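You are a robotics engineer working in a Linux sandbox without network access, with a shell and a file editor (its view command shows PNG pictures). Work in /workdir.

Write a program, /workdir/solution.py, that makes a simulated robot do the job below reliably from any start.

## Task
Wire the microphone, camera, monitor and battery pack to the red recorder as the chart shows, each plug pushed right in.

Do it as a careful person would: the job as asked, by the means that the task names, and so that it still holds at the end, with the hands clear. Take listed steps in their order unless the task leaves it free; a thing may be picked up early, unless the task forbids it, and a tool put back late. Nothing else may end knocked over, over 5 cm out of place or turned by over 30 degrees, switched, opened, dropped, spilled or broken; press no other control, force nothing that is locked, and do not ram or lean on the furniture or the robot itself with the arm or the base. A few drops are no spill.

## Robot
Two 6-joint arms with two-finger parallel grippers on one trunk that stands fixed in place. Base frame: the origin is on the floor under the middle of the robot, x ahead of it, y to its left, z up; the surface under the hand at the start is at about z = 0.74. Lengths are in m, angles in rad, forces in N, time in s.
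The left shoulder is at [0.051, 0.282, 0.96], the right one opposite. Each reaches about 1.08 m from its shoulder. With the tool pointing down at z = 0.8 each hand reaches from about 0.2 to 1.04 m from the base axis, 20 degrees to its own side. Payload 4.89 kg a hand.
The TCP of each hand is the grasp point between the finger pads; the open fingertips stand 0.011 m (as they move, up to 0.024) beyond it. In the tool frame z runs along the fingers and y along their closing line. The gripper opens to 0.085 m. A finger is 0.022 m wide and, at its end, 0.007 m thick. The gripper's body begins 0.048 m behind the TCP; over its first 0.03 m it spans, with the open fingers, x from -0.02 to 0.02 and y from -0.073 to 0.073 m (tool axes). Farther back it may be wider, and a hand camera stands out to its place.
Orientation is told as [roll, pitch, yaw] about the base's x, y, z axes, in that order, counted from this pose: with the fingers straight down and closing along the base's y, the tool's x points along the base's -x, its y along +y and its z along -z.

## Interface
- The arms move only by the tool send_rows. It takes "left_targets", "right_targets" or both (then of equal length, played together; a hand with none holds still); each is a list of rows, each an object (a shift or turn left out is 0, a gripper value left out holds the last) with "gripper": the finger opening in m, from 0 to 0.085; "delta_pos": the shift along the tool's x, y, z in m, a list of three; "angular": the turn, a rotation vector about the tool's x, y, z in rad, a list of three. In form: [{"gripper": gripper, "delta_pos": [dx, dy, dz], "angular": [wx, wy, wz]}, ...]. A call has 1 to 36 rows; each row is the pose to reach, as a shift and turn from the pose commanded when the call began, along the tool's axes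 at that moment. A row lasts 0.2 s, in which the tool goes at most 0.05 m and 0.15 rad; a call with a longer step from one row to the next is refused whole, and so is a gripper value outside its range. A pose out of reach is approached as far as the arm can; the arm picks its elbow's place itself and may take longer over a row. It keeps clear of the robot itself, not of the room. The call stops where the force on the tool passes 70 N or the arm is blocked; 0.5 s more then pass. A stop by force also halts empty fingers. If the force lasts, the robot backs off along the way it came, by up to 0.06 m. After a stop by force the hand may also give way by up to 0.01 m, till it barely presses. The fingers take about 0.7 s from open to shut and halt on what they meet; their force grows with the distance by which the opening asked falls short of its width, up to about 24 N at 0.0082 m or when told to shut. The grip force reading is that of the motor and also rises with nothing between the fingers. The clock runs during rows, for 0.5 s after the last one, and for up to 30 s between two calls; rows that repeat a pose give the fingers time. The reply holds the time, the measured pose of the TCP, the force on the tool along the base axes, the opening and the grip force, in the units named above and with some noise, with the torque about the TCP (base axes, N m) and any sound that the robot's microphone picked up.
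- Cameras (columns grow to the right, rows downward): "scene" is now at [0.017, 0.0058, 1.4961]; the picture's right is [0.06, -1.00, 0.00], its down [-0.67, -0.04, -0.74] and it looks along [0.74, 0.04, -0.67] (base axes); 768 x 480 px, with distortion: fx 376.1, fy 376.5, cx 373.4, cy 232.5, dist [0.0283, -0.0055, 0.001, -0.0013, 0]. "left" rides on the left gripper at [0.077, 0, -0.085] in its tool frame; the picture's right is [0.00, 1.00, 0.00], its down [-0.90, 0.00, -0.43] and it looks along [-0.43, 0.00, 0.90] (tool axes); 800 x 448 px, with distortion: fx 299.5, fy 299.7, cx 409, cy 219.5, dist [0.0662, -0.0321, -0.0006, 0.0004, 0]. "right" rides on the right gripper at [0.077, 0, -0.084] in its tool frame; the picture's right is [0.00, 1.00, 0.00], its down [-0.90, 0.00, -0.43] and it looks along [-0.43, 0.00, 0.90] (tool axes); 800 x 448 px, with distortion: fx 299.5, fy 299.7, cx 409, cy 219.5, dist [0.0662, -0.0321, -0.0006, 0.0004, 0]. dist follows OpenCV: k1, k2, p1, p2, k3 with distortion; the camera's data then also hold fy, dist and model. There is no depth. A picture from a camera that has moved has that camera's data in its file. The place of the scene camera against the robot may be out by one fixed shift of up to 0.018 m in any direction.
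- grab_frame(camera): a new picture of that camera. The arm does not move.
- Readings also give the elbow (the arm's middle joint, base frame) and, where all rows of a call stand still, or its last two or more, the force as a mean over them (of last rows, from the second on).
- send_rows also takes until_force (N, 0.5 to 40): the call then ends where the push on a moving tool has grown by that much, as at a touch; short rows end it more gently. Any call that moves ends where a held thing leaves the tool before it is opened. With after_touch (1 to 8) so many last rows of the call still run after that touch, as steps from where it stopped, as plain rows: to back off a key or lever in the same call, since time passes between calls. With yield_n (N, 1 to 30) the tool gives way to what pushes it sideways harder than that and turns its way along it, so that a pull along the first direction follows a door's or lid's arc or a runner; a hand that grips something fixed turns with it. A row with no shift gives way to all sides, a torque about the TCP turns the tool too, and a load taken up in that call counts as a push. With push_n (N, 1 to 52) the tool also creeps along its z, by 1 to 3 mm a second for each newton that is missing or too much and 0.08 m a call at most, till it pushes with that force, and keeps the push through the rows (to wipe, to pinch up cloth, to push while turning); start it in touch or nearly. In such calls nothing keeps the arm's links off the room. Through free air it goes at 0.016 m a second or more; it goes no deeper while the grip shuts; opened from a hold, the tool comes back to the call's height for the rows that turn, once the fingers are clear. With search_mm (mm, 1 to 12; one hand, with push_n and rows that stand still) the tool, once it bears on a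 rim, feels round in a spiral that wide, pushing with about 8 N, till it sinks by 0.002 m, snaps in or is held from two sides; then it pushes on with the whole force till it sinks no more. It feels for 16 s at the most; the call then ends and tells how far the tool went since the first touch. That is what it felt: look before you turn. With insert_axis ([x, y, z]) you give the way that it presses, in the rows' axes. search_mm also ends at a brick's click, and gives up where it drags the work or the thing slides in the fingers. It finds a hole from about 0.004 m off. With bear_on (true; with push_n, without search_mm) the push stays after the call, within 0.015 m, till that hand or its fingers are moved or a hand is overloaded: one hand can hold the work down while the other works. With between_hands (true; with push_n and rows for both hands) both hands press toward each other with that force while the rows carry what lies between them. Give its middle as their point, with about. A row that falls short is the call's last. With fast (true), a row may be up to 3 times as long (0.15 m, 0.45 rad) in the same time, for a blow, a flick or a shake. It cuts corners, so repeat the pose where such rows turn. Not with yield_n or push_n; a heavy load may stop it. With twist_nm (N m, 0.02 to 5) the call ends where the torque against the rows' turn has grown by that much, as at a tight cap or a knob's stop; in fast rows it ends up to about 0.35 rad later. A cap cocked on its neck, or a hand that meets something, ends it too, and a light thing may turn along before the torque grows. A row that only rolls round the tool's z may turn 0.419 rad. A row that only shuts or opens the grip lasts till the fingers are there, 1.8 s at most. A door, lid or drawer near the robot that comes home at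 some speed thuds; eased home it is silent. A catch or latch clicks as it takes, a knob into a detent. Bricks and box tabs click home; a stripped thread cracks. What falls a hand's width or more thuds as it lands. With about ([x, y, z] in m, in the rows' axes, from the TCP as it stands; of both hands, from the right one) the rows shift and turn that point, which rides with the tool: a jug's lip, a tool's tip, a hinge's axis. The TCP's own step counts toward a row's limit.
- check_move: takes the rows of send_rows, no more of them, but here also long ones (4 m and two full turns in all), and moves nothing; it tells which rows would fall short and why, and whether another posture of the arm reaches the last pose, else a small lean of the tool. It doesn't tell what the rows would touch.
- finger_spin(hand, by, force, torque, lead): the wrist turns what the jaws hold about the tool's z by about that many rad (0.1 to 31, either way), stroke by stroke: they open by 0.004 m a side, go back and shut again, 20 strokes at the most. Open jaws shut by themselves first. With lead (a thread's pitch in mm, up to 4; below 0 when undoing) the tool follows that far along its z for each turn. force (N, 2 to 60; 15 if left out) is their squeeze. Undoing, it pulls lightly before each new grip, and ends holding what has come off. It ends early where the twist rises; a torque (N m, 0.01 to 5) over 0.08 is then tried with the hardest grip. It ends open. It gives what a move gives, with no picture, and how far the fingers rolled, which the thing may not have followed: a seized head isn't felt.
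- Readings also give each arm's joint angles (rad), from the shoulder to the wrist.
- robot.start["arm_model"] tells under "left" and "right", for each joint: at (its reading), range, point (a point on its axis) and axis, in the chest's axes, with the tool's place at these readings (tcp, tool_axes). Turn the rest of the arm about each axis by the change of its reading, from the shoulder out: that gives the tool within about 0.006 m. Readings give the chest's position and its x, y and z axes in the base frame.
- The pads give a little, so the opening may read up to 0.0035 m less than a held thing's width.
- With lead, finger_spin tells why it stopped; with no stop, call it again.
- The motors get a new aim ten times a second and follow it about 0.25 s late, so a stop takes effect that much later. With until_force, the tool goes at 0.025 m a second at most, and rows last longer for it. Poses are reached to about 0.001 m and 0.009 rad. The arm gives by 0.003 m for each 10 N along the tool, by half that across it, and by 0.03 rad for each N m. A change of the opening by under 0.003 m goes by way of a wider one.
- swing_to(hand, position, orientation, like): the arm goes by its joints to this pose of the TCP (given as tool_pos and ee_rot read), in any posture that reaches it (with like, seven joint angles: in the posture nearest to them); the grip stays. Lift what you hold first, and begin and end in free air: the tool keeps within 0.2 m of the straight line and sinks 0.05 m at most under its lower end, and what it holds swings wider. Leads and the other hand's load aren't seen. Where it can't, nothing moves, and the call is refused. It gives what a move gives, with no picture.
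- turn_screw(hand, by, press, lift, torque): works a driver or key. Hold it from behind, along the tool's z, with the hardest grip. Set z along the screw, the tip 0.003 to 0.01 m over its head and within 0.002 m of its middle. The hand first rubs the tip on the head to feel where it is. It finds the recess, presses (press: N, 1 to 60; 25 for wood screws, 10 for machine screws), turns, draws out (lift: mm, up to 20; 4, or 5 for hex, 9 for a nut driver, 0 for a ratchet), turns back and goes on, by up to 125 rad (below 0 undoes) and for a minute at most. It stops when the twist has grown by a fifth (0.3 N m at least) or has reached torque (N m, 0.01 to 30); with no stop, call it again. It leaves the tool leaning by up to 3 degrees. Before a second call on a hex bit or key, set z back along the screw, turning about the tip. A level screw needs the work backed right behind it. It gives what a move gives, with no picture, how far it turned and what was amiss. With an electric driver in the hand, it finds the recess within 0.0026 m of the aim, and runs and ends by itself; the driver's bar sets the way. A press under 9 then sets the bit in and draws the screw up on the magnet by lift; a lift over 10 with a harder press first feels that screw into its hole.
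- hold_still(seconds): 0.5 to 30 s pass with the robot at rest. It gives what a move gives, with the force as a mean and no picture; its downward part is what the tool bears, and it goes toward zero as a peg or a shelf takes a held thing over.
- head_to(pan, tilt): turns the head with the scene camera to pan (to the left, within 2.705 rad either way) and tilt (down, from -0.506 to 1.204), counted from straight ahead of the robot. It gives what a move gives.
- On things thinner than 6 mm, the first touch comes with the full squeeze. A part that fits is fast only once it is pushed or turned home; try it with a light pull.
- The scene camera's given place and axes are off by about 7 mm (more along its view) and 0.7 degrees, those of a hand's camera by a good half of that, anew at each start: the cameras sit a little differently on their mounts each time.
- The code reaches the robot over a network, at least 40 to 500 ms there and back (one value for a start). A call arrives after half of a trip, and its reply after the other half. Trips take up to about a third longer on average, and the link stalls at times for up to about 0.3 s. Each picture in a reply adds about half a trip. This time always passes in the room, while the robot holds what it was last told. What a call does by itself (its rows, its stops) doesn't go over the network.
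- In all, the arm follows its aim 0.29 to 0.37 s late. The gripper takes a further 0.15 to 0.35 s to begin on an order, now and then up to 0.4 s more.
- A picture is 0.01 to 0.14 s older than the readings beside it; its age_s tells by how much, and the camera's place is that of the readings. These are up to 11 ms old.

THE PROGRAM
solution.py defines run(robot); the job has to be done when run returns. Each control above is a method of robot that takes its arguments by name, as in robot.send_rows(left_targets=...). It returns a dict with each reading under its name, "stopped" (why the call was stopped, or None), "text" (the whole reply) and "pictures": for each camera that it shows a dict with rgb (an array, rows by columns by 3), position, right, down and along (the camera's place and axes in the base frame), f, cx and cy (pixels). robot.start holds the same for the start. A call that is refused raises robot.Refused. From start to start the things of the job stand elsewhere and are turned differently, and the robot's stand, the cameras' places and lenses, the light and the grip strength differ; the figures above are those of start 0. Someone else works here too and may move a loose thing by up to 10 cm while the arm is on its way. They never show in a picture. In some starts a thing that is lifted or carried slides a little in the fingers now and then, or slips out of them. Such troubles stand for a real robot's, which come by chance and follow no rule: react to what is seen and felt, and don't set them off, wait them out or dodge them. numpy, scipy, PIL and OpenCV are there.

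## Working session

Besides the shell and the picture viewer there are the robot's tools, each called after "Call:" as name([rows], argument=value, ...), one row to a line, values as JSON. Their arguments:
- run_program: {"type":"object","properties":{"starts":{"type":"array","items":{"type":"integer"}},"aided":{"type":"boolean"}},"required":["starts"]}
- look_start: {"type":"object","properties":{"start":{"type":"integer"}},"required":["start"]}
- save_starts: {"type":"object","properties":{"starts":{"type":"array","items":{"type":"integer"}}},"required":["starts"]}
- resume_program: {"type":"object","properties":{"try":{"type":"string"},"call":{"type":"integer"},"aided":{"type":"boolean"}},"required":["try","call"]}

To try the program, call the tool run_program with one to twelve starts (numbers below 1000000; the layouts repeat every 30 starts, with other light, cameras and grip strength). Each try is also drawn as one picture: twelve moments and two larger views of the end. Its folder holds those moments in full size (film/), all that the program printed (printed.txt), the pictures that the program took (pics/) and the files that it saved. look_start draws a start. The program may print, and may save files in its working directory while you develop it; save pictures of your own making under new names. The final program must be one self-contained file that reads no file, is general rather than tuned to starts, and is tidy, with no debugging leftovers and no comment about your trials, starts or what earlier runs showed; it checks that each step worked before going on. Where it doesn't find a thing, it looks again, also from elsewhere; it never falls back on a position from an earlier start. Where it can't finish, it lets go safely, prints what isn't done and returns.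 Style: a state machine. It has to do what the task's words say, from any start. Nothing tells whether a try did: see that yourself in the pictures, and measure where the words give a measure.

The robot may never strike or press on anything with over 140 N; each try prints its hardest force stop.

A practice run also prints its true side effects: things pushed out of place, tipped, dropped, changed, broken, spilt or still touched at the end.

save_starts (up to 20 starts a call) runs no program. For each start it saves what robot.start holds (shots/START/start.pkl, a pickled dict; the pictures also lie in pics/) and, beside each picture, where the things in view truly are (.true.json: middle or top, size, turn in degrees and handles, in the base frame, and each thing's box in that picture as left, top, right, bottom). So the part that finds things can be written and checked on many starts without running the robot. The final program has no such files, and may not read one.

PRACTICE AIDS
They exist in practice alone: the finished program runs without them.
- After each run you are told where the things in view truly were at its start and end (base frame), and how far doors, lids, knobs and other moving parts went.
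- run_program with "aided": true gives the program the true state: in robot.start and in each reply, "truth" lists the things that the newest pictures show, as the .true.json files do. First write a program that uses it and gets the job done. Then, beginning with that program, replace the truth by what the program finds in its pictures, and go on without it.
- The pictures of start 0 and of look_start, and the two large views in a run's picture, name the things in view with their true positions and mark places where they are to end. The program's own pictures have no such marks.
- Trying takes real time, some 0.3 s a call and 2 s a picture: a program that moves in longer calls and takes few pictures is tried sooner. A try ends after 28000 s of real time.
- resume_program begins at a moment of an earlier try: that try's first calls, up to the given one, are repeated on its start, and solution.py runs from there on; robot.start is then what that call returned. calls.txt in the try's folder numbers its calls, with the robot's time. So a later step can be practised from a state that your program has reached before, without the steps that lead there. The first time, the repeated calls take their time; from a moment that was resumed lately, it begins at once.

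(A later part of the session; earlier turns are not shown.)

```bash
cd /workdir; cat src/e3_leads.py src/f_robot.py
```

```text
# ------------------------------------------------------------ finding the leads

# Things against which a lead of a colour cannot be told apart.
CAMOUFLAGE = {"red": ("recorder", "chart", "neighbours"), "blue": ("battery", "chart", "neighbours"),
              "yellow": ("chart", "neighbours"), "white": ("chart", "neighbours")}
VOXEL = 0.003
PLUG_FIT = {"red": 0.52, "blue": 0.52, "yellow": 0.52, "white": 0.62}


def ray_lengths(origin, rays, solids):
    """How far each ray goes before it meets one of the boxes."""
    lengths = np.full(rays.shape[:-1], 9.0)
    for pose, half in solids:
        start, inverse = pose.local(origin), 1 / (rays @ pose.R + 1e-9)
        middle, spread = -start * inverse, half * np.abs(inverse)
        enter, leave = (middle - spread).max(-1), (middle + spread).min(-1)
        lengths = np.where((enter < leave) & (enter > 0), np.minimum(lengths, enter), lengths)
    return lengths


def surround(view, rays):
    """The white tint that is left where all light things as narrow as a plug are taken away."""
    depth = (view.camera.p[2] - TABLE) / np.maximum(-rays[..., 2], 0.1) * (rays @ view.camera.R[:, 2])
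    width = cv2.resize(np.float32(0.02 * view.K[0, 0] / np.maximum(depth, 0.05)), view.size)
    brightest = blur(np.maximum.reduce(cv2.split(view.rgb)), 1.0)
    brightest = around = cv2.morphologyEx(brightest, cv2.MORPH_CLOSE, np.ones((7, 7)))
    for least, size in ((0, 13), (13, 19), (19, 27), (27, 39), (39, 55)):
        opened = cv2.morphologyEx(brightest, cv2.MORPH_OPEN, np.ones((size, size)))
        around = np.where(width > least, opened, around)
    return tint(cv2.merge([around] * 3), "white")


class Sight:
    """What one view tells about the leads, given where the solid things stand."""

    def __init__(self, view, room):
        def enlarged(image):
            return cv2.resize(cv2.erode(np.float32(image), np.ones((2, 2))), view.size,
                              interpolation=cv2.INTER_NEAREST)

        self.view, rays = view, view.rays(4)
        lengths = {name: ray_lengths(view.camera.p, rays, solids)
                   for name, solids in room.solids().items()}
        free = np.minimum.reduce(list(lengths.values()))
        self.depth = enlarged(free * (rays @ view.camera.R[:, 2]) + 0.01) * view.clear
        self.tints, self.plain, votes = {}, {}, []
        for colour in LEADS:
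            backdrop = np.minimum.reduce([lengths[name] for name in CAMOUFLAGE[colour]])
            self.plain[colour] = self.depth * enlarged((backdrop > free) | (free == 9))
            self.tints[colour] = share = tint(view.rgb, colour)
            share = (ramp(share - surround(view, rays), 0.2, 0.75) if colour == "white"
                     else ramp(share, 0.3, 1.1))
            votes.append(np.uint8((self.plain[colour] > 0) * (1 + 20 * share)))
        # One layer a colour: 0 where the view cannot tell, else from 1 (no) to 21 (yes).
        self.votes = cv2.merge(votes)

    def sample(self, colour, points):
        """A colour's tint at points in space, and whether the view can tell it there."""
        pixels, depth = self.view.project(points)
        pixels = np.float32(pixels).reshape(-1, points.shape[-2], 2)
        values = cv2.remap(self.tints[colour], pixels, None, cv2.INTER_LINEAR)
        free = cv2.remap(self.plain[colour], pixels, None, cv2.INTER_NEAREST)
        return values.reshape(depth.shape), (depth > 0.03) & (depth < free.reshape(depth.shape))


def find_cables(sights, room):
    """For each colour, the places (x, y, z, agreement) where the views agree on a lead."""
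    corner, shape, places = room.chart.p + [-0.39, -0.54, 0.002], (180, 335), []
    for layer in range(75):
        plane = Pose(corner + layer * VOXEL * UP, np.eye(3))
        votes, voters = np.zeros((2, *shape[::-1], len(LEADS)), np.uint8)
        for sight in sights:
            homography = sight.view.homography(plane, VOXEL)
            vote, _ = lay(sight.votes, homography, shape, cv2.INTER_NEAREST)
            free, depth = lay(sight.depth, homography, shape, cv2.INTER_NEAREST)
            vote = cv2.copyTo(vote, np.uint8((depth > 0.03) & (depth < free)))
            votes += vote
            voters += vote > 0
        agreement = (votes - voters) / np.float32(20) / np.maximum(voters, 3)
        j, i, colour = np.nonzero(agreement > 0.5)
        places.append(np.column_stack([plane.p + VOXEL * np.column_stack([i, j, 0 * i]),
                                       agreement[j, i, colour], colour]))
    places = np.concatenate(places)
    places = places[Obstacles(room.boxes(["table"])).clearance(places[:, None, :3], 0) > 0.002]
    return {colour: places[places[:, 4] == k, :4] for k, colour in enumerate(LEADS)}


def outline(kind, plugs, eye):
    """Points on the outlines of plugs as seen from an eye, outward directions, and lengths."""
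    view = unit((plugs.inverse() @ Pose(eye, np.eye(3))).p)[:, None, :]
    rounding = 0.004
    body = np.array([THICK / 2 - rounding, kind.width / 2 - rounding, BODY / 2])
    steps = {0: (-1, 1), 1: (-1, 0, 1) if kind.flat else (-1, 1), 2: (-0.84, -0.42, 0, 0.42, 0.84)}
    edges = [(axis, side, step, 1) for axis in range(3) for side in (-1, 1) for step in steps[axis]]
    edges += [(2, side, step, 0) for side in (-1, 1) for step in (-1.25, -1.55, -1.85)]
    axis, side, step, on_body = np.array(edges).T[..., None]
    along = np.eye(3)[np.int32(axis[:, 0])]
    normal = side * np.cross(view, along)
    share = np.linalg.norm(normal, axis=-1, keepdims=True) + 1e-9
    normal = normal / share
    points = along * step * body + (1 - along) * np.tanh(30 * normal) * body * on_body
    points += normal * [1, 1, 0] * np.where(on_body, rounding, 0.003)
    turned = np.swapaxes(plugs.R, 1, 2)
    return plugs.p[:, None] + points @ turned, normal @ turned, share[..., 0]


def outline_fit(sights, colour, plugs, reach):
    """How well the plugs' outlines show in the views (0 to 1), and in how many views."""
    total = weights = views = 0
    for sight in sights:
        points, normals, lengths = outline(LEADS[colour], plugs, sight.view.camera.p)
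        inner, inner_seen = sight.sample(colour, points - reach * normals)
        outer, outer_seen = sight.sample(colour, points + reach * normals)
        seen = lengths * inner_seen * outer_seen / lengths.sum(1, keepdims=True)
        nearness = 1 / np.linalg.norm(plugs.p - sight.view.camera.p, axis=1)
        total = total + nearness * np.sum(seen * np.tanh(inner - outer), 1)
        weights = weights + nearness * (0.7 * seen.sum(1) + 0.3 * (seen.sum(1) > 0))
        views = views + seen.sum(1)
    return total / (weights + 1), views


def lowest_point(kind, plugs):
    return plugs.p[..., 2] - np.abs(plugs.R[..., 2, :]) @ [THICK / 2, kind.width / 2, BODY / 2]


def improve(score, poses, spread, sizes):
    """The best pose near the given ones, by drawing ever closer round the best so far.

    The spread is in the poses' own axes: three shifts and three turns.
    """
    rng = np.random.default_rng(0)
    for size in sizes:
        best = poses[np.argsort(-score(poses, size))[:8]]
        steps = size * np.array(spread) * rng.standard_normal((160, 6)) * (rng.random((160, 6)) < 0.6)
        steps = Pose(steps[:, :3], Rotation.from_rotvec(steps[:, 3:]).as_matrix())
        poses = stack([best, best[np.arange(160) % len(best.p)] @ steps])
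    return poses[np.argmax(score(poses, size))]


def settle_plug(sights, colour, place):
    """Fit a loose plug near a place to the views; it most likely lies flat on the table."""
    kind = LEADS[colour]

    def score(plugs, size):
        height = lowest_point(kind, plugs) - TABLE
        tilt = np.hypot(plugs.R[:, 2, 2], plugs.R[:, 2, 1] * plugs.R[:, 2, 0])
        doubt = np.tanh(tilt / 0.15) + np.tanh(np.maximum(height, 0) / 0.003)
        return (outline_fit(sights, colour, plugs, 0.0012 + 0.002 * size)[0]
                - (0.08 if colour == "white" else 0.03) * doubt + 30 * np.minimum(height, 0))

    yaw, pitch, roll, slide = combinations(np.radians(range(0, 360, 15)), (-1, -0.5, 0, 0.5, 1),
                                           (0, np.pi / 2)[:1 + kind.flat], (-0.003, 0.003))
    R = turn(UP, yaw) @ turn(LEFT, pitch) @ frame(AHEAD, UP) @ turn(UP, roll)
    raised = Pose(place + slide[:, None] * R[..., 2], R)
    lying = raised[pitch == 0]
    lying = lying.shifted(np.outer(TABLE - lowest_point(kind, lying), UP))
    spread = (0.003, 0.003, 0.003, 0.15, 0.15, 0.3 * kind.flat)
    rough = improve(score, stack([raised, lying]), spread, (1, 0.8, 0.6, 0.5))
    slide, flip = combinations(np.arange(-0.012, 0.0121, 0.002), (0, np.pi))
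    either_way = rough @ Pose(np.outer(slide, UP), turn(AHEAD, flip))
    return improve(score, either_way, spread, np.geomspace(0.6, 0.1, 9))


def find_plugs(sights, colour, places, wanted):
    """The loose plugs of a lead: where it is thickest, and the views show a plug's outline."""
    places, found = places[places[:, 2] < TABLE + 0.13], []
    tree = cKDTree(places[:, :3])
    bulk = np.array([np.sum(places[near, 3] ** 3)
                     for near in tree.query_ball_point(places[:, :3], 0.0095)])
    for _ in range(20):
        if sum(margin > 0.1 for margin, _ in found) >= wanted or bulk.max(initial=0) < 5:
            break
        place = places[np.argmax(bulk), :3]
        near = [sight for sight in sights if sight.sample(colour, place[None])[1][0]]
        plug = settle_plug(near, colour, place)
        (fit,), (count,) = outline_fit(near, colour, stack([plug]), 0.0018)
        margin = fit - PLUG_FIT[colour] - 0.1 * max(2.5 - count, 0)
        rivals = [other for other in found if np.linalg.norm(other[1].p - plug.p) < 0.013]
        if margin > max((other[0] for other in rivals), default=0):
            found = [other for other in found if not any(other is rival for rival in rivals)]
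            found.append((margin, plug))
        if margin > 0.1:
            bulk[tree.query_ball_point(plug.p, 0.022)] = 0
        bulk[tree.query_ball_point(place, 0.016)] = 0
    return [plug for _, plug in sorted(found, key=lambda other: -other[0])[:wanted]]


def refit_plug(sight, colour, plug):
    """A plug's pose by a close view, at the height it had, or None if it is not there."""
    def score(plugs, size):
        return outline_fit([sight], colour, plugs, 0.001 + 0.002 * size)[0]

    rng = np.random.default_rng(0)
    best = plug
    for size in np.geomspace(1, 0.1, 8):
        x, y, yaw = size * np.array([[0.003], [0.003], [0.08]]) * rng.standard_normal((3, 200))
        plugs = stack([best, Pose(best.p + np.column_stack([x, y, 0 * x]), turn(UP, yaw) @ best.R)])
        best = plugs[np.argmax(score(plugs, size))]
    (fit,), (count,) = outline_fit([sight], colour, stack([best]), 0.0018)
    if count < 0.35:
        return plug
    return best if fit > 0.35 else None


# -------------------------------------------------------------------- the robot

class Arms:
    """Moves the hands along paths in the base frame and keeps the newest readings."""

    def __init__(self, robot):
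        self.robot = robot
        self.reading = robot.start

    def pose(self, hand):
        R = Rotation.from_euler("xyz", self.reading[f"{hand}_ee_rot"]).as_matrix() @ FINGERS_DOWN
        return Pose(np.array(self.reading[f"{hand}_tool_pos"], float), R)

    def opening(self, hand):
        return self.reading[f"{hand}_gripper_width"]

    def force(self, hand):
        return np.array(self.reading.get(f"{hand}_mean force", self.reading[f"{hand}_ft_force"]))

    def send(self, rows, **options):
        targets = {f"{hand}_targets": hand_rows for hand, hand_rows in rows.items()}
        try:
            self.reading = self.robot.send_rows(**targets, **options)
        except self.robot.Refused as refusal:
            raise Trouble(f"a move was refused: {refusal}") from refusal
        return self.reading["stopped"]

    def rows_to(self, hand, poses, opening):
        steps = self.pose(hand).inverse() @ poses
        rows = [{"delta_pos": p.tolist(), "angular": w.tolist()}
                for p, w in zip(steps.p, Rotation.from_matrix(steps.R).as_rotvec())]
        return rows if opening is None else [dict(row, gripper=opening) for row in rows]

    def follow(self, paths, opening=None, pace=1.0, settle=0, **options):
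        """Play dense paths, one a hand; returns why the move stopped, or None."""
        progress = {hand: np.r_[0, np.cumsum(rows_between(path))] for hand, path in paths.items()}
        count = max(1, int(np.ceil(max(s[-1] for s in progress.values()) / pace / 0.93)))
        shares = np.minimum(np.arange(1, count + settle + 1) / count, 1)
        for part in np.array_split(shares, int(np.ceil(len(shares) / 36))):
            poses = {hand: path_at(path, progress[hand], part) for hand, path in paths.items()}
            stopped = self.send({hand: self.rows_to(hand, poses[hand], opening) for hand in paths},
                                **options)
            if stopped:
                return stopped
        for hand, path in paths.items():
            if np.linalg.norm(self.pose(hand).p - path.p[-1]) > 0.015:
                return f"the {hand} hand fell short"
        return None

    def line(self, hand, *goals, **options):
        return self.follow({hand: straight_path(self.pose(hand), *goals)}, **options)

    def line_exactly(self, hand, goal, **options):
        """A straight move, followed up until the readings agree with the goal."""
        stopped = self.line(hand, goal, settle=1, **options)
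        for _ in range(2):
            if stopped or np.linalg.norm(self.pose(hand).p - goal.p) < 0.0008:
                break
            stopped = self.line(hand, goal, settle=1)
        return stopped

    def grip(self, hand, opening):
        self.send({hand: [{"gripper": opening}]})
        return self.opening(hand)

    def rest(self, hand, rows=3):
        """Stand still for a moment and give the mean force on the tool."""
        self.send({hand: [{}] * rows})
        return self.force(hand)


def path_at(path, progress, shares):
    index = np.interp(shares * progress[-1], progress + 1e-9 * np.arange(len(progress)),
                      np.arange(len(progress)))
    index[shares >= 1] = len(progress) - 1
    low = np.minimum(index.astype(int), len(progress) - 2)
    t = index - low
    a, b = path[low], path[low + 1]
    rotation = Rotation.from_matrix(np.swapaxes(a.R, 1, 2) @ b.R).as_rotvec()
    return Pose(a.p + t[:, None] * (b.p - a.p), a.R @ turn(rotation, t))
```

```bash
cd /workdir; cat src/g1_plan.py
```

```text
# --------------------------------------------------------------------- planning

HOVER, STAND_OFF = 0.07, 0.035
FOR_WIRING = dict(pitches=(35, 45, 55, 65), yaws=(-12, 0, 12), rolls=(-14, -7, 0, 7, 14), flips=(0,))
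FOR_SHIFTING = dict(pitches=range(45, 136, 15), yaws=(-24, -12, 0, 12, 24),
                    rolls=range(-32, 33, 8), flips=(0, 1))


@dataclass
class Grasp:
    """One way, or a stack of ways, to take a plug."""
    tool: Pose      # where the fingers close
    held: Pose      # the plug in tool axes once the pads have squared it up
    width: float    # what the fingers close on
    roll: float     # of the fingers about the plug, as they close
    cost: float

    def __getitem__(self, index):
        return Grasp(self.tool[index], self.held[index], self.width[index], self.roll[index],
                     self.cost[index])

    @property
    def opening(self):
        return self.width + 0.012


def fingertip_drop(R, opening):
    """How far the fingers' lowest corner lies below the middle between their ends."""
    return 0.011 * np.abs(R[..., 2, 0]) + (opening / 2 + 0.007) * np.abs(R[..., 2, 1])


def nearness(gap, scale):
    return np.exp(np.minimum(-gap / scale, 12))


def pose_cost(hand, poses, tool, obstacles):
    """A cost that is small where the hand is within reach and well clear of everything."""
    centres, radii, room = arm_balls(hand, poses, tool)
    gap = obstacles.clearance(centres, radii)
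    cable_gap = obstacles.cable_clearance(centres[:, :len(tool)], radii[:len(tool)])
    return (4 * nearness(gap, 0.006) + 4 * nearness(room, 0.004) + 100 * ((gap < 0) | (room < 0.002))
            + 4 / (1 + np.exp(np.minimum(cable_gap / 0.005, 30))))


def grasp_options(hand, plug, kind, obstacles, pitches, yaws, rolls, flips, best_pitch=45):
    """Grasps across a plug.  The pitch is the angle from its axis to the fingers."""
    quarter, *angles, flip = combinations(range(4), pitches, yaws, rolls, flips)
    sides = plug.R @ turn(UP, quarter * np.pi / 2)
    usable = (sides[:, 2, 0] > -0.3) & (np.abs(sides[:, 2, 1]) < 0.75)
    quarter, flip, sides = quarter[usable], flip[usable], sides[usable]
    pitch, yaw, roll = np.radians(angles)[:, usable]
    leaning = turn(LEFT, -pitch) @ turn(UP, flip * np.pi)
    R = sides @ turn(AHEAD, yaw) @ turn(UP, roll) @ leaning
    width = np.where(quarter % 2, THICK, kind.width)
    tips = plug.p + (sides @ np.column_stack([0.011 * np.abs(np.cos(pitch)) - 0.0055, 0 * pitch,
                                              0.003 * np.cos(pitch)])[..., None])[..., 0]
    lift = np.maximum(TABLE + 0.001 + fingertip_drop(R, width + 0.012) - tips[:, 2], 0)
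    tool = Pose(tips + np.outer(lift, UP) - FINGERTIP * R[..., 2], R)
    centre = (tool.inverse() @ plug).p * [1, 0, 1]
    held = Pose(centre, np.swapaxes(leaning, 1, 2) @ turn(UP, -quarter * np.pi / 2))
    cost = (np.abs(np.degrees(pitch) - best_pitch) / 12 + (yaw / 0.17) ** 2 + (roll / 0.13) ** 2
            + 100 * (lift > 0.012) + flip)
    for size in np.unique(width):
        these, balls = width == size, hand_balls(size + 0.012)
        fingers = tool[these].points(balls[FINGER_BALLS, :3]), balls[FINGER_BALLS, 3]
        cost[these] += 6 / (1 + np.exp(np.minimum(obstacles.cable_clearance(*fingers) / 0.0015, 30)))
        cost[these] += 4 * nearness(obstacles.above_table.clearance(*fingers), 0.002)
        body = np.delete(balls, FINGER_BALLS, 0)
        cost[these] += pose_cost(hand, tool[these], body, obstacles)
        cost[these] += pose_cost(hand, tool[these].shifted(-STAND_OFF * R[these, :, 2]), balls,
                                 obstacles) / 4
    return Grasp(tool, held, width, roll, cost)


def carrying(grasp, kind):
    """Balls for the hand with a plug in it."""
    return np.vstack([hand_balls(grasp.width), placed(grasp.held, plug_balls(kind))])


def parked_arm(hand):
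    centres, radii, _ = arm_balls(hand, stack([tilted(hand, PARK[:3], *PARK[3:])]), hand_balls(0))
    return np.column_stack([centres[0], radii])


def wrist_roll(hand, poses):
    return Posture(hand, poses.p, poses.R[..., 2]).roll_of(poses.R)


def plan_insertion(hand, grasp, start, socket, room, obstacles, other_end):
    """The best way round for a held plug to sit in a socket: its cost and the plug's turn."""
    spins = np.radians((0, 180) if LEADS[socket.colour].flat else range(0, 360, 15))
    tool = room.seated(socket) @ Pose(np.zeros((len(spins), 3)), turn(UP, spins)) @ grasp.held.inverse()
    balls = hand_balls(grasp.opening)
    fingers = tool.points(balls[FINGER_BALLS, :3]), balls[FINGER_BALLS, 3]
    cost = pose_cost(hand, tool, np.delete(balls, FINGER_BALLS, 0), obstacles)
    cost += 4 * nearness(obstacles.clearance(*fingers), 0.002)
    cost += pose_cost(hand, tool.shifted(HOVER * UP), balls, obstacles) / 2
    cost += 0.6 * np.abs(wrist_roll(hand, tool) - wrist_roll(hand, stack([start])))
    # The cable should fall away from the hand, not over it.
    away = unit((other_end - room.mouth(socket).p) * [1, 1, 0])
    cost += 3 * ramp(-unit(tool.R[..., 2] * [1, 1, 0]) @ away, -0.5, 1) ** 2
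    return cost.min(), spins[np.argmin(cost)]


@dataclass
class Move:
    """What a hand is to do with a plug: put it in a socket, or lay it down at a spot."""
    hand: str
    colour: str
    plug: Pose
    grasp: Grasp
    cost: float
    socket: Socket = None
    spin: float = 0.0
    spot: Pose = None

    def repeats(self, other):
        """How much this move is like another one."""
        same_plug = self.colour == other.colour and np.linalg.norm(self.plug.p - other.plug.p) < 0.1
        return same_plug * (1 + (angle_between(self.grasp.tool.R, other.grasp.tool.R) < 0.1))


class Scene:
    """What the last look showed, and which sockets have their plugs."""

    def __init__(self, room):
        self.room, self.plugged = room, set()
        self.cables = {colour: np.zeros((0, 3)) for colour in LEADS}
        self.loose = {colour: [] for colour in LEADS}

    def open_sockets(self, colour):
        return [socket for socket in WIRING[colour] if socket not in self.plugged]

    def other_end(self, colour, plug):
        ends = [self.room.seated(socket) for socket in WIRING[colour] if socket in self.plugged]
        ends += [other for other in self.loose[colour] if np.linalg.norm(other.p - plug.p) > 0.012]
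        return ends[0].p if ends else plug.p - 0.3 * plug.R[:, 2]

    def obstacles(self, other_arm, colour=None, plug=None):
        """All that is in a hand's way, but for a colour's whole lead or the plug to be taken."""
        cables = dict(self.cables)
        if colour:
            own = cables[colour]
            cables[colour] = own[np.linalg.norm(own - plug.p, axis=1) > 0.045] if plug else own[:0]
        balls = [other_arm + [0, 0, 0, 0.025]]
        for socket in self.plugged:
            stem = [(0, 0, z, 0.003) for z in (-0.028, -0.036, -0.044)]
            balls.append(placed(self.room.seated(socket),
                                np.vstack([plug_balls(LEADS[socket.colour]), stem])))
        balls, cables = np.vstack(balls), np.vstack(list(cables.values()))
        obstacles = Obstacles(self.room.boxes(), balls, cables)
        obstacles.above_table = Obstacles(self.room.boxes(["table"]), balls)
        return obstacles

    def update(self, views):
        """Find the devices, cables and loose plugs anew."""
        for name, pose in self.room.devices.items():
            self.room.devices[name] = locate(views, name, pose, (0.13, 0.13))
        sights = [Sight(view, self.room) for view in views]
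        for colour, places in find_cables(sights, self.room).items():
            self.cables[colour] = places[places[:, 3] > 0.7, :3]
            for socket in self.plugged & set(WIRING[colour]):
                places = places[np.linalg.norm(places[:, :3] - self.room.seated(socket).p, axis=1) > 0.04]
            self.loose[colour] = find_plugs(sights, colour, places, len(self.open_sockets(colour)))
        return sights

    def add_standing_cable(self, socket):
        """Until the next look, take a cable that was just plugged in to rise straight up."""
        if socket in self.plugged:
            rising = self.room.seated(socket).p + np.outer(np.arange(0.04, 0.1, 0.01), UP)
            self.cables[socket.colour] = rising

    def plan(self, failures):
        """The first plug in the order that can be wired well, or else brought to where it can."""
        moves = []
        for rank, socket in enumerate(socket for socket in SOCKETS if socket not in self.plugged):
            plug = self.plug_for(socket)
            if plug is None or min((move.cost for move in moves), default=99) < 8 * rank:
                continue
            options = [move for hand in HANDS for move in self.plan_wiring(hand, plug, socket)]
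            if min((move.cost for move in options), default=99) > 20:
                options += [move for hand in HANDS for move in self.plan_shift(hand, plug, socket.colour)]
            for move in options:
                move.cost += 8 * rank + 4 * sum(move.repeats(failure) for failure in failures if failure)
            moves += options
        best = min(moves, key=lambda move: move.cost, default=None)
        if best is None or best.cost > 100:
            raise Trouble("no loose plug is seen within reach")
        return best

    def plug_for(self, socket):
        """Of a lead's loose plugs, the one farther from its device is for the recorder."""
        device = self.room.mouth(WIRING[socket.colour][1]).p
        plugs = sorted(self.loose[socket.colour], key=lambda plug: np.linalg.norm(plug.p - device))
        if len(plugs) < len(self.open_sockets(socket.colour)):
            return None
        return plugs[-1 if socket.device == "recorder" else 0]

    def plan_wiring(self, hand, plug, socket):
        colour, other_arm = socket.colour, parked_arm(OTHER[hand])
        grasps = grasp_options(hand, plug, LEADS[colour], self.obstacles(other_arm, colour, plug),
                               **FOR_WIRING)
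        obstacles, other_end = self.obstacles(other_arm, colour), self.other_end(colour, plug)
        # The cheapest grasp for each way in which the plug may sit in the fingers.
        order = np.argsort(grasps.cost)
        _, first = np.unique(grasps.held.R[order].round(2) + 0.0, axis=0, return_index=True)
        moves = []
        for grasp in (grasps[k] for k in order[first] if grasps.cost[k] < 50):
            cost, spin = plan_insertion(hand, grasp, grasp.tool, socket, self.room, obstacles, other_end)
            moves.append(Move(hand, colour, plug, grasp, grasp.cost + cost, socket, spin))
        return moves

    def plan_shift(self, hand, plug, colour):
        """Lay a plug that cannot be wired from where it lies at a spot from where it can."""
        other_arm = parked_arm(OTHER[hand])
        kind, around = LEADS[colour], self.obstacles(other_arm, colour)
        grasps = grasp_options(hand, plug, kind, self.obstacles(other_arm, colour, plug),
                               **FOR_SHIFTING, best_pitch=80)
        grasp = grasps[np.argmin(grasps.cost)]
        if grasp.cost > 90:
            return []
        other_end = self.other_end(colour, plug)
        dx, dy, swing = combinations(np.arange(-0.15, 0.16, 0.025), np.arange(-0.15, 0.16, 0.03),
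                                     np.radians(range(-90, 91, 30)))
        heading = turn(UP, yaw_of(plug.R[:, 2]) + swing)
        spots = Pose(np.column_stack([plug.p[0] + dx, plug.p[1] + dy, TABLE + THICK / 2 + 0 * dx]),
                     heading @ frame(AHEAD, UP))
        outward = unit((spots.p - other_end) * [1, 1, 0])
        cost = 25 * np.hypot(dx, dy) + np.abs(swing) + 1 - np.sum(spots.R[..., 2] * outward, 1)
        cost += 100 * np.maximum(np.linalg.norm(spots.p - other_end, axis=1) - max(
            kind.length - 0.05, np.linalg.norm(plug.p - other_end)), 0)
        margin = spots.points([(0, 0, z) for z in (-0.04, -0.015, 0.015)]), 0.02
        cost += 4 * nearness(around.above_table.clearance(*margin), 0.006)
        cost += 6 / (1 + np.exp(np.minimum(around.cable_clearance(*margin) / 0.003, 30)))
        cost += 100 * (spots.p[:, 0] < self.room.chart.p[0] - 0.3)
        few = np.argsort(cost)[:300]
        spots, cost = spots[few], cost[few]
        body = np.delete(hand_balls(kind.width + 0.012), FINGER_BALLS, 0)
        retake = spots @ Pose(np.array([0.019, 0, -0.0145]), turn(LEFT, -np.pi / 4))
        cost += np.minimum(*(pose_cost(h, retake.shifted(0.015 * AHEAD), body, Obstacles(around.boxes))
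                             for h in HANDS))
        cost += pose_cost(hand, laying(grasp, plug, spots), body, around)
        best = np.argmin(cost)
        return [Move(hand, colour, plug, grasp, 18 + grasp.cost / 2 + cost[best], spot=spots[best])]


def laying(grasp, plug, spots):
    """Tool poses that put a plug, taken with this grasp, down at the spots."""
    pitched = frame(plug.R[:, 2], UP + 1e-6 * AHEAD)
    R = spots.R @ pitched.T @ grasp.tool.R
    tool = Pose(spots.p - (R @ grasp.held.p[:, None])[..., 0], R)
    tips = tool.p + FINGERTIP * R[..., 2]
    lift = np.maximum(TABLE + 0.002 + fingertip_drop(R, grasp.opening) - tips[..., 2], 0.001)
    return tool.shifted(lift[..., None] * UP)
```

```bash
cd /workdir; cat src/h_job.py dev/dbg.py
```

```text
# ------------------------------------------------------------ the state machine

# Poses of the left hand (x, y, z, then degrees about x, y and z); the right mirrors them.
PARK = (0.58, 0.36, 1.03, 0, 0, 0)
SURVEY = [(0.68, 0.28, 1.02, 0, 0, 0), (0.78, 0.20, 1.0, 0, 0, 75), (0.80, 0.14, 1.0, -25, 0, 0),
          (0.87, 0.24, 1.0, 0, -25, -35), (0.82, 0.32, 1.0, 0, 0, -80), (0.66, 0.32, 1.0, 0, 22, -20)]
# These are counted from the chart's foot.
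LOOKS = [(-0.18, 0.22, 1.01, -20, 5, 20), (-0.06, 0.30, 1.01, -5, -30, -85),
         (-0.30, 0.17, 1.02, -10, -25, -5)]
MORE_LOOKS = [(-0.04, 0.17, 1.0, -25, -30, -80), (-0.17, 0.36, 1.0, 0, -10, -50),
              (-0.27, 0.15, 1.0, -5, -15, -15)]
DEVICE_FIT = 0.25
SETBACKS = 14


class Job:
    """Each state is a method that does one step, checks it and returns the next state."""

    def __init__(self, robot):
        self.robot, self.arms = robot, Arms(robot)
        self.mounts = self.scene = self.move = None
        self.sights, self.holding, self.failures = [], False, []

    def run(self):
        state = self.survey
        while state:
            try:
                state = state()
            except Trouble as trouble:
                print(f"{state.__name__}: {trouble}")
                self.failures.append(self.move)
                state = self.recover if len(self.failures) <= SETBACKS else None

    # ---- what several states need

    def arm(self, hand, with_hand=True):
        tool = hand_balls(self.arms.opening(hand)) if with_hand else np.zeros((0, 4))
        centres, radii, _ = arm_balls(hand, stack([self.arms.pose(hand)]), tool)
        return np.column_stack([centres[0], radii])

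    def obstacles(self, hand, colour=None, plug=None):
        return self.scene.obstacles(self.arm(OTHER[hand]), colour, plug)

    def snap(self, hand):
        picture = self.robot.grab_frame(camera=hand)["pictures"][hand]
        view = View(hand, picture, self.arms.pose(hand), self.arms.opening(hand),
                    np.vstack([self.arm(hand, with_hand=False), self.arm(OTHER[hand])]))
        return view.calibrate(self.mounts[hand]) if self.mounts else view

    def tour(self, stations, origin=(0, 0, 0)):
        """Take both hands through poses high over the table, with a picture at each."""
        views = []
        for station in stations:
            goals = {hand: tilted(hand, station[:3], *station[3:]).shifted(origin) for hand in HANDS}
            expect(self.arms.follow({hand: straight_path(self.arms.pose(hand), goal)
                                     for hand, goal in goals.items()}, opening=0.0, settle=1))
            views += [self.snap(hand) for hand in HANDS]
        return views

    def travel(self, hand, goal, tool, obstacles, opening=None, tether=None):
        path = find_route(hand, self.arms.pose(hand), goal, tool, obstacles, tether)
        if path is None:
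            raise Trouble(f"no clear way for the {hand} hand")
        expect(self.arms.follow({hand: path}, opening, settle=1))

    def park(self, hand):
        goal = tilted(hand, PARK[:3], *PARK[3:])
        if np.linalg.norm(self.arms.pose(hand).p - goal.p) > 0.01:
            self.travel(hand, goal, hand_balls(self.arms.opening(hand)), self.obstacles(hand))

    def check_hold(self):
        if abs(self.arms.opening(self.move.hand) - self.move.grasp.width) > 0.005:
            raise Trouble(f"the {self.move.colour} plug is not in the fingers")

    def carry_to(self, goal):
        move, scene = self.move, self.scene
        kind, other_end = LEADS[move.colour], scene.other_end(move.colour, move.plug)
        slack = max(kind.length - 0.03, *(np.linalg.norm(end.p - other_end)
                                          for end in (goal, self.arms.pose(move.hand))))
        self.travel(move.hand, goal, carrying(move.grasp, kind),
                    self.obstacles(move.hand, move.colour), tether=(other_end, slack))
        self.check_hold()

    def tool_for_socket(self, height):
        move = self.move
        plug = self.scene.room.seated(move.socket) @ Pose(np.zeros(3), turn(UP, move.spin))
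        return (plug @ move.grasp.held.inverse()).shifted(height * UP)

    # ---- the states

    def survey(self):
        """Calibrate the cameras and find the devices and the chart."""
        self.mounts = None
        views = self.tour(SURVEY)
        self.mounts, features = find_mounts(views)
        views = [view.calibrate(self.mounts[view.hand]) for view in views]
        devices = {name: locate(views, name, on_table(0.83, -0.03, -np.pi / 2), (0.55, 0.2))
                   for name in FACE}
        self.scene = Scene(Room(find_chart(views, features, devices["recorder"]), devices))
        return self.look

    def look(self):
        """Find the devices, the cables and the loose plugs as they are now."""
        scene, views = self.scene, []
        for stations in (LOOKS, MORE_LOOKS):
            views += self.tour(stations, scene.room.chart.p * [1, 1, 0])
            self.sights = scene.update(views)
            if all(len(scene.loose[colour]) == len(scene.open_sockets(colour)) for colour in LEADS):
                break
        return self.choose

    def choose(self):
        """Pick the next plug, the hand for it and the way to hold it."""
        scene = self.scene
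        if len(scene.plugged) == len(SOCKETS):
            return self.finish
        self.move = scene.plan(self.failures)
        return self.approach

    def approach(self):
        """Bring the open fingers before the plug, and see that it still lies there."""
        move = self.move
        hand, grasp = move.hand, move.grasp
        self.park(OTHER[hand])
        self.travel(hand, grasp.tool.shifted(-STAND_OFF * grasp.tool.R[:, 2]), hand_balls(grasp.opening),
                    self.obstacles(hand, move.colour, move.plug), grasp.opening)
        plug = refit_plug(Sight(self.snap(hand), self.scene.room), move.colour, move.plug)
        if plug is None:
            raise Trouble(f"the {move.colour} plug is not where it was seen")
        grasp.tool, move.plug = plug @ move.plug.inverse() @ grasp.tool, plug
        return self.take

    def take(self):
        """Close the fingers on the plug and lift it."""
        arms, hand, grasp = self.arms, self.move.hand, self.move.grasp
        along = grasp.tool.R[:, 2]
        expect(arms.line_exactly(hand, grasp.tool.shifted(-0.02 * along)))
        arms.line(hand, grasp.tool, until_force=5, settle=1)
        if np.linalg.norm(arms.pose(hand).p - grasp.tool.p) > 0.004:
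            raise Trouble("the fingers met something on their way to the plug")
        if abs(grasp.roll) > 0.2:
            arms.grip(hand, grasp.width + 0.004)
            arms.line(hand, grasp.tool.shifted(-0.006 * UP), until_force=3)
        arms.grip(hand, 0.0)
        self.holding = True
        self.check_hold()
        grasp.held = Pose((arms.pose(hand).inverse() @ self.move.plug).p * [1, 0, 1], grasp.held.R)
        expect(arms.line(hand, arms.pose(hand).shifted(0.03 * UP), pace=0.4))
        self.check_hold()
        return self.aim if self.move.socket else self.lay_down

    def aim(self):
        """Carry the plug over its socket, and see where the socket is now."""
        move, room = self.move, self.scene.room
        name = move.socket.device
        self.carry_to(self.tool_for_socket(HOVER))
        view = self.snap(move.hand)
        before = room.mouth(move.socket)
        room.devices[name] = locate([view], name, room.devices[name], (0.13, 0.13))
        if np.linalg.norm(room.mouth(move.socket).p - before.p) > 0.008:
            return self.aim
        return self.insert

    def insert(self):
        """Feel the plug into its socket, push it home and try it with a light pull."""
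        arms, move = self.arms, self.move
        hand, tip = move.hand, LEADS[move.colour].tip
        seated = self.tool_for_socket(0)
        down = (seated.R.T @ -UP).tolist()
        lean = unit(seated.R[:, 2] * [1, 1, 0])
        for offset in (0, 0.005, -0.005):
            above = seated.shifted((tip + 0.005) * UP + offset * lean)
            expect(arms.line(hand, above.shifted(0.008 * UP), pace=0.6))
            expect(arms.line_exactly(hand, above))
            arms.send({hand: [{}] * 5}, push_n=15, search_mm=4, insert_axis=down)
            self.check_hold()
            if arms.pose(hand).p[2] - seated.p[2] < tip / 2 and self.holds_fast(hand):
                self.scene.plugged.add(move.socket)
                return self.let_go
            expect(arms.line(hand, arms.pose(hand).shifted((tip + 0.004) * UP), pace=0.3))
        raise Trouble(f"the {move.socket} did not go in")

    def holds_fast(self, hand):
        """Pull lightly at the held plug; if it holds, push it again."""
        arms = self.arms
        home = arms.pose(hand)
        stopped = arms.line(hand, home.shifted(0.006 * UP), pace=0.03, until_force=4)
        if not stopped:
            return False
        arms.line(hand, home.shifted(-0.003 * UP), pace=0.03, until_force=10)
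        return True

    def lay_down(self):
        """Put the held plug on the table."""
        move = self.move
        goal = laying(move.grasp, move.plug, move.spot) if move.spot else move.grasp.tool
        self.carry_to(goal.shifted(0.02 * UP))
        self.arms.line(move.hand, goal, until_force=4)
        return self.let_go

    def let_go(self):
        """Open the fingers and draw the hand back and up."""
        arms, hand = self.arms, self.move.hand
        opening = self.move.grasp.opening
        arms.grip(hand, opening)
        self.holding = False
        pose = arms.pose(hand)
        expect(arms.line(hand, pose.shifted(-0.04 * pose.R[:, 2]), pace=0.4))
        station = tilted(hand, LOOKS[0][:3], *LOOKS[0][3:]).shifted(self.scene.room.chart.p * [1, 1, 0])
        self.scene.add_standing_cable(self.move.socket)
        self.travel(hand, station, hand_balls(opening), self.obstacles(hand))
        self.move = None
        return self.look

    def recover(self):
        """After trouble: put down what is held, get clear and look anew."""
        if not self.scene:
            return self.survey
        if not self.move:
            return self.look
        self.move.socket = self.move.spot = None
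        if self.holding and self.arms.opening(self.move.hand) > 0.006:
            self.holding = False
            return self.lay_down
        return self.let_go

    def finish(self):
        for hand in HANDS:
            self.park(hand)
        return None


def expect(stopped):
    if stopped:
        raise Trouble(f"a move was stopped: {stopped}")


def run(robot):
    Job(robot).run()

# ======== development only
import pickle,time,os
np.set_printoptions(precision=3,suppress=True,linewidth=200)
_T0=time.time(); _N=[0]; _J=[None]; _LAST={}
def _mm(v): return np.round(1000*np.asarray(v),1)
def _save(name,obj):
    _N[0]+=1; pickle.dump(obj,open(f'{_N[0]:03d}_{name}.pkl','wb'))
def _plain(o):
    if isinstance(o,Pose): return ('P',np.array(o.p),np.array(o.R))
    if isinstance(o,Socket): return ('S',SOCKETS.index(o))
    if isinstance(o,dict): return {k:_plain(v) for k,v in o.items()}
    if isinstance(o,(list,set)): return [_plain(v) for v in o]
    if isinstance(o,(Room,Scene,Mount,Move,Grasp)): return ('O',type(o).__name__,_plain(o.__dict__))
    return o
def _unplain(o):
    if isinstance(o,tuple) and o and isinstance(o[0],str):
        if o[0]=='P': return Pose(o[1],o[2])
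        if o[0]=='S': return SOCKETS[o[1]]
        if o[0]=='O':
            x=object.__new__(globals()[o[1]]); x.__dict__.update(_unplain(o[2]))
            if o[1]=='Scene': x.plugged=set(x.plugged)
            return x
    if isinstance(o,dict): return {k:_unplain(v) for k,v in o.items()}
    if isinstance(o,list): return [_unplain(v) for v in o]
    return o
class _Robot:
    def __init__(s,r): s.r=r; s.start=r.start; s.Refused=r.Refused; s.calls=0; s.pics=[]; s.truth={}
    def send_rows(s,**k):
        s.calls+=1; o=s.r.send_rows(**k)
        h='left' if 'left_targets' in k else 'right'
        _F.write(f"{s.calls} t{o.get('clock',0):.0f} {h[0]} n{len(k[h+'_targets'])} {[ (a,b) for a,b in k.items() if 'targ' not in a and 'axis' not in a]} p{_mm(o[h+'_tool_pos'])} F{np.array(o[h+'_ft_force']).round(1)} w{o[h+'_gripper_width']:.4f} {o.get('heard') or ''} {o['stopped'] or ''} {[v for a,v in o.items() if 'went' in a] or ''}\n"); _F.flush()
        return o
    def grab_frame(s,camera):
        s.calls+=1; o=s.r.grab_frame(camera=camera); p=dict(o['pictures'][camera]); p['rgb']=cv2.imencode('.jpg',np.asarray(p['rgb'],np.uint8),[1,98,cv2.IMWRITE_JPEG_SAMPLING_FACTOR,cv2.IMWRITE_JPEG_SAMPLING_FACTOR_444])[1]
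        s.pics.append((camera,p,{k:v for k,v in _J[0].arms.reading.items() if k not in('pictures','text','truth','arm_model')},o.get('truth'))); return o
def _log(*a): _F.write(' '.join(str(x) for x in a)+'\n'); _F.flush()
def _truth(r,name):
    T={tuple(t['centre']) for p in r.pics for t in (p[3] or []) if t['name']==name}; return np.array(list(T)).reshape(-1,3)
def _wrap(name):
    f=getattr(Job,name)
    def g(self):
        r=self.robot; r.pics=[]; t=time.time(); c=time.process_time(); before=_plain(dict(mounts=self.mounts,scene=self.scene,move=self.move,holding=self.holding,calls=r.calls))
        _log(f'== {name} (call {r.calls})')
        try: return f(self)
        except Trouble as e: _log('TROUBLE',e); print(f'  [call {r.calls} file {_N[0]+1}]',end=' '); raise
        finally:
            if r.pics or name=='choose': _save(name,dict(before=before,after=_plain(dict(mounts=self.mounts,scene=self.scene,move=self.move)),pics=r.pics))
            m=self.move; sc=self.scene
            if name=='choose' and m: _log('   plan',m.hand,m.colour,m.socket or ('shift',_mm(m.spot.p-m.plug.p) if m.spot else ''),f'cost {m.grasp.cost:.1f}/{m.cost:.1f} pitch {np.degrees(np.arccos(m.grasp.held.R[2,2])):.0f} roll {np.degrees(m.grasp.roll):.0f} plug',_mm(m.plug.p),m.plug.R[:,2].round(2),'w',m.grasp.width)
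            if name=='look' and sc:
                for col in LEADS:
                    T=_truth(r,col+' plug')
                    _log('  ',col,len(sc.cables[col]),[(_mm(p.p).tolist(),round(float(np.degrees(np.arcsin(p.R[2,2])))),round(float(np.degrees(np.arcsin(p.R[2,1])))),_mm(min(T-p.p,key=np.linalg.norm)).tolist() if len(T) else '') for p in sc.loose[col]])
            if name=='aim' and m and m.socket:
                P=self.arms.pose(m.hand)@m.grasp.held; T=_truth(r,m.colour+' plug'); k=LEADS[m.colour]
                if len(T): _log('   inhand err',_mm(min(P.local(T),key=np.linalg.norm)-[0,0,(k.tip-RELIEF)/2]),'mouth moved',_mm(sc.room.mouth(m.socket).p-_unplain(before['scene']).room.mouth(m.socket).p))
            _log(f'   {name} took {time.time()-t:.0f}s cpu {time.process_time()-c:.0f}s')
    g.__name__=name; setattr(Job,name,g)
for _n in ('survey','look','choose','approach','take','aim','insert','lay_down','let_go','recover','finish','free','check'):
    if hasattr(Job,_n): _wrap(_n)
_fd=find_device
def find_device(views,name,*a):
    o=_fd(views,name,*a)
    if len(views)==1 or o[1]<0.4: _log('   device',name,len(views),round(o[1],2))
    return o
def run(robot):
    global _F
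    _F=open('log.txt','w'); j=_J[0]=Job(_Robot(robot))
    try: j.run()
    finally: print('plugged',len(j.scene.plugged) if j.scene else None,'setbacks',len(j.failures),'calls',j.robot.calls,f'real {time.time()-_T0:.0f}s cpu {time.process_time():.0f}s')
```

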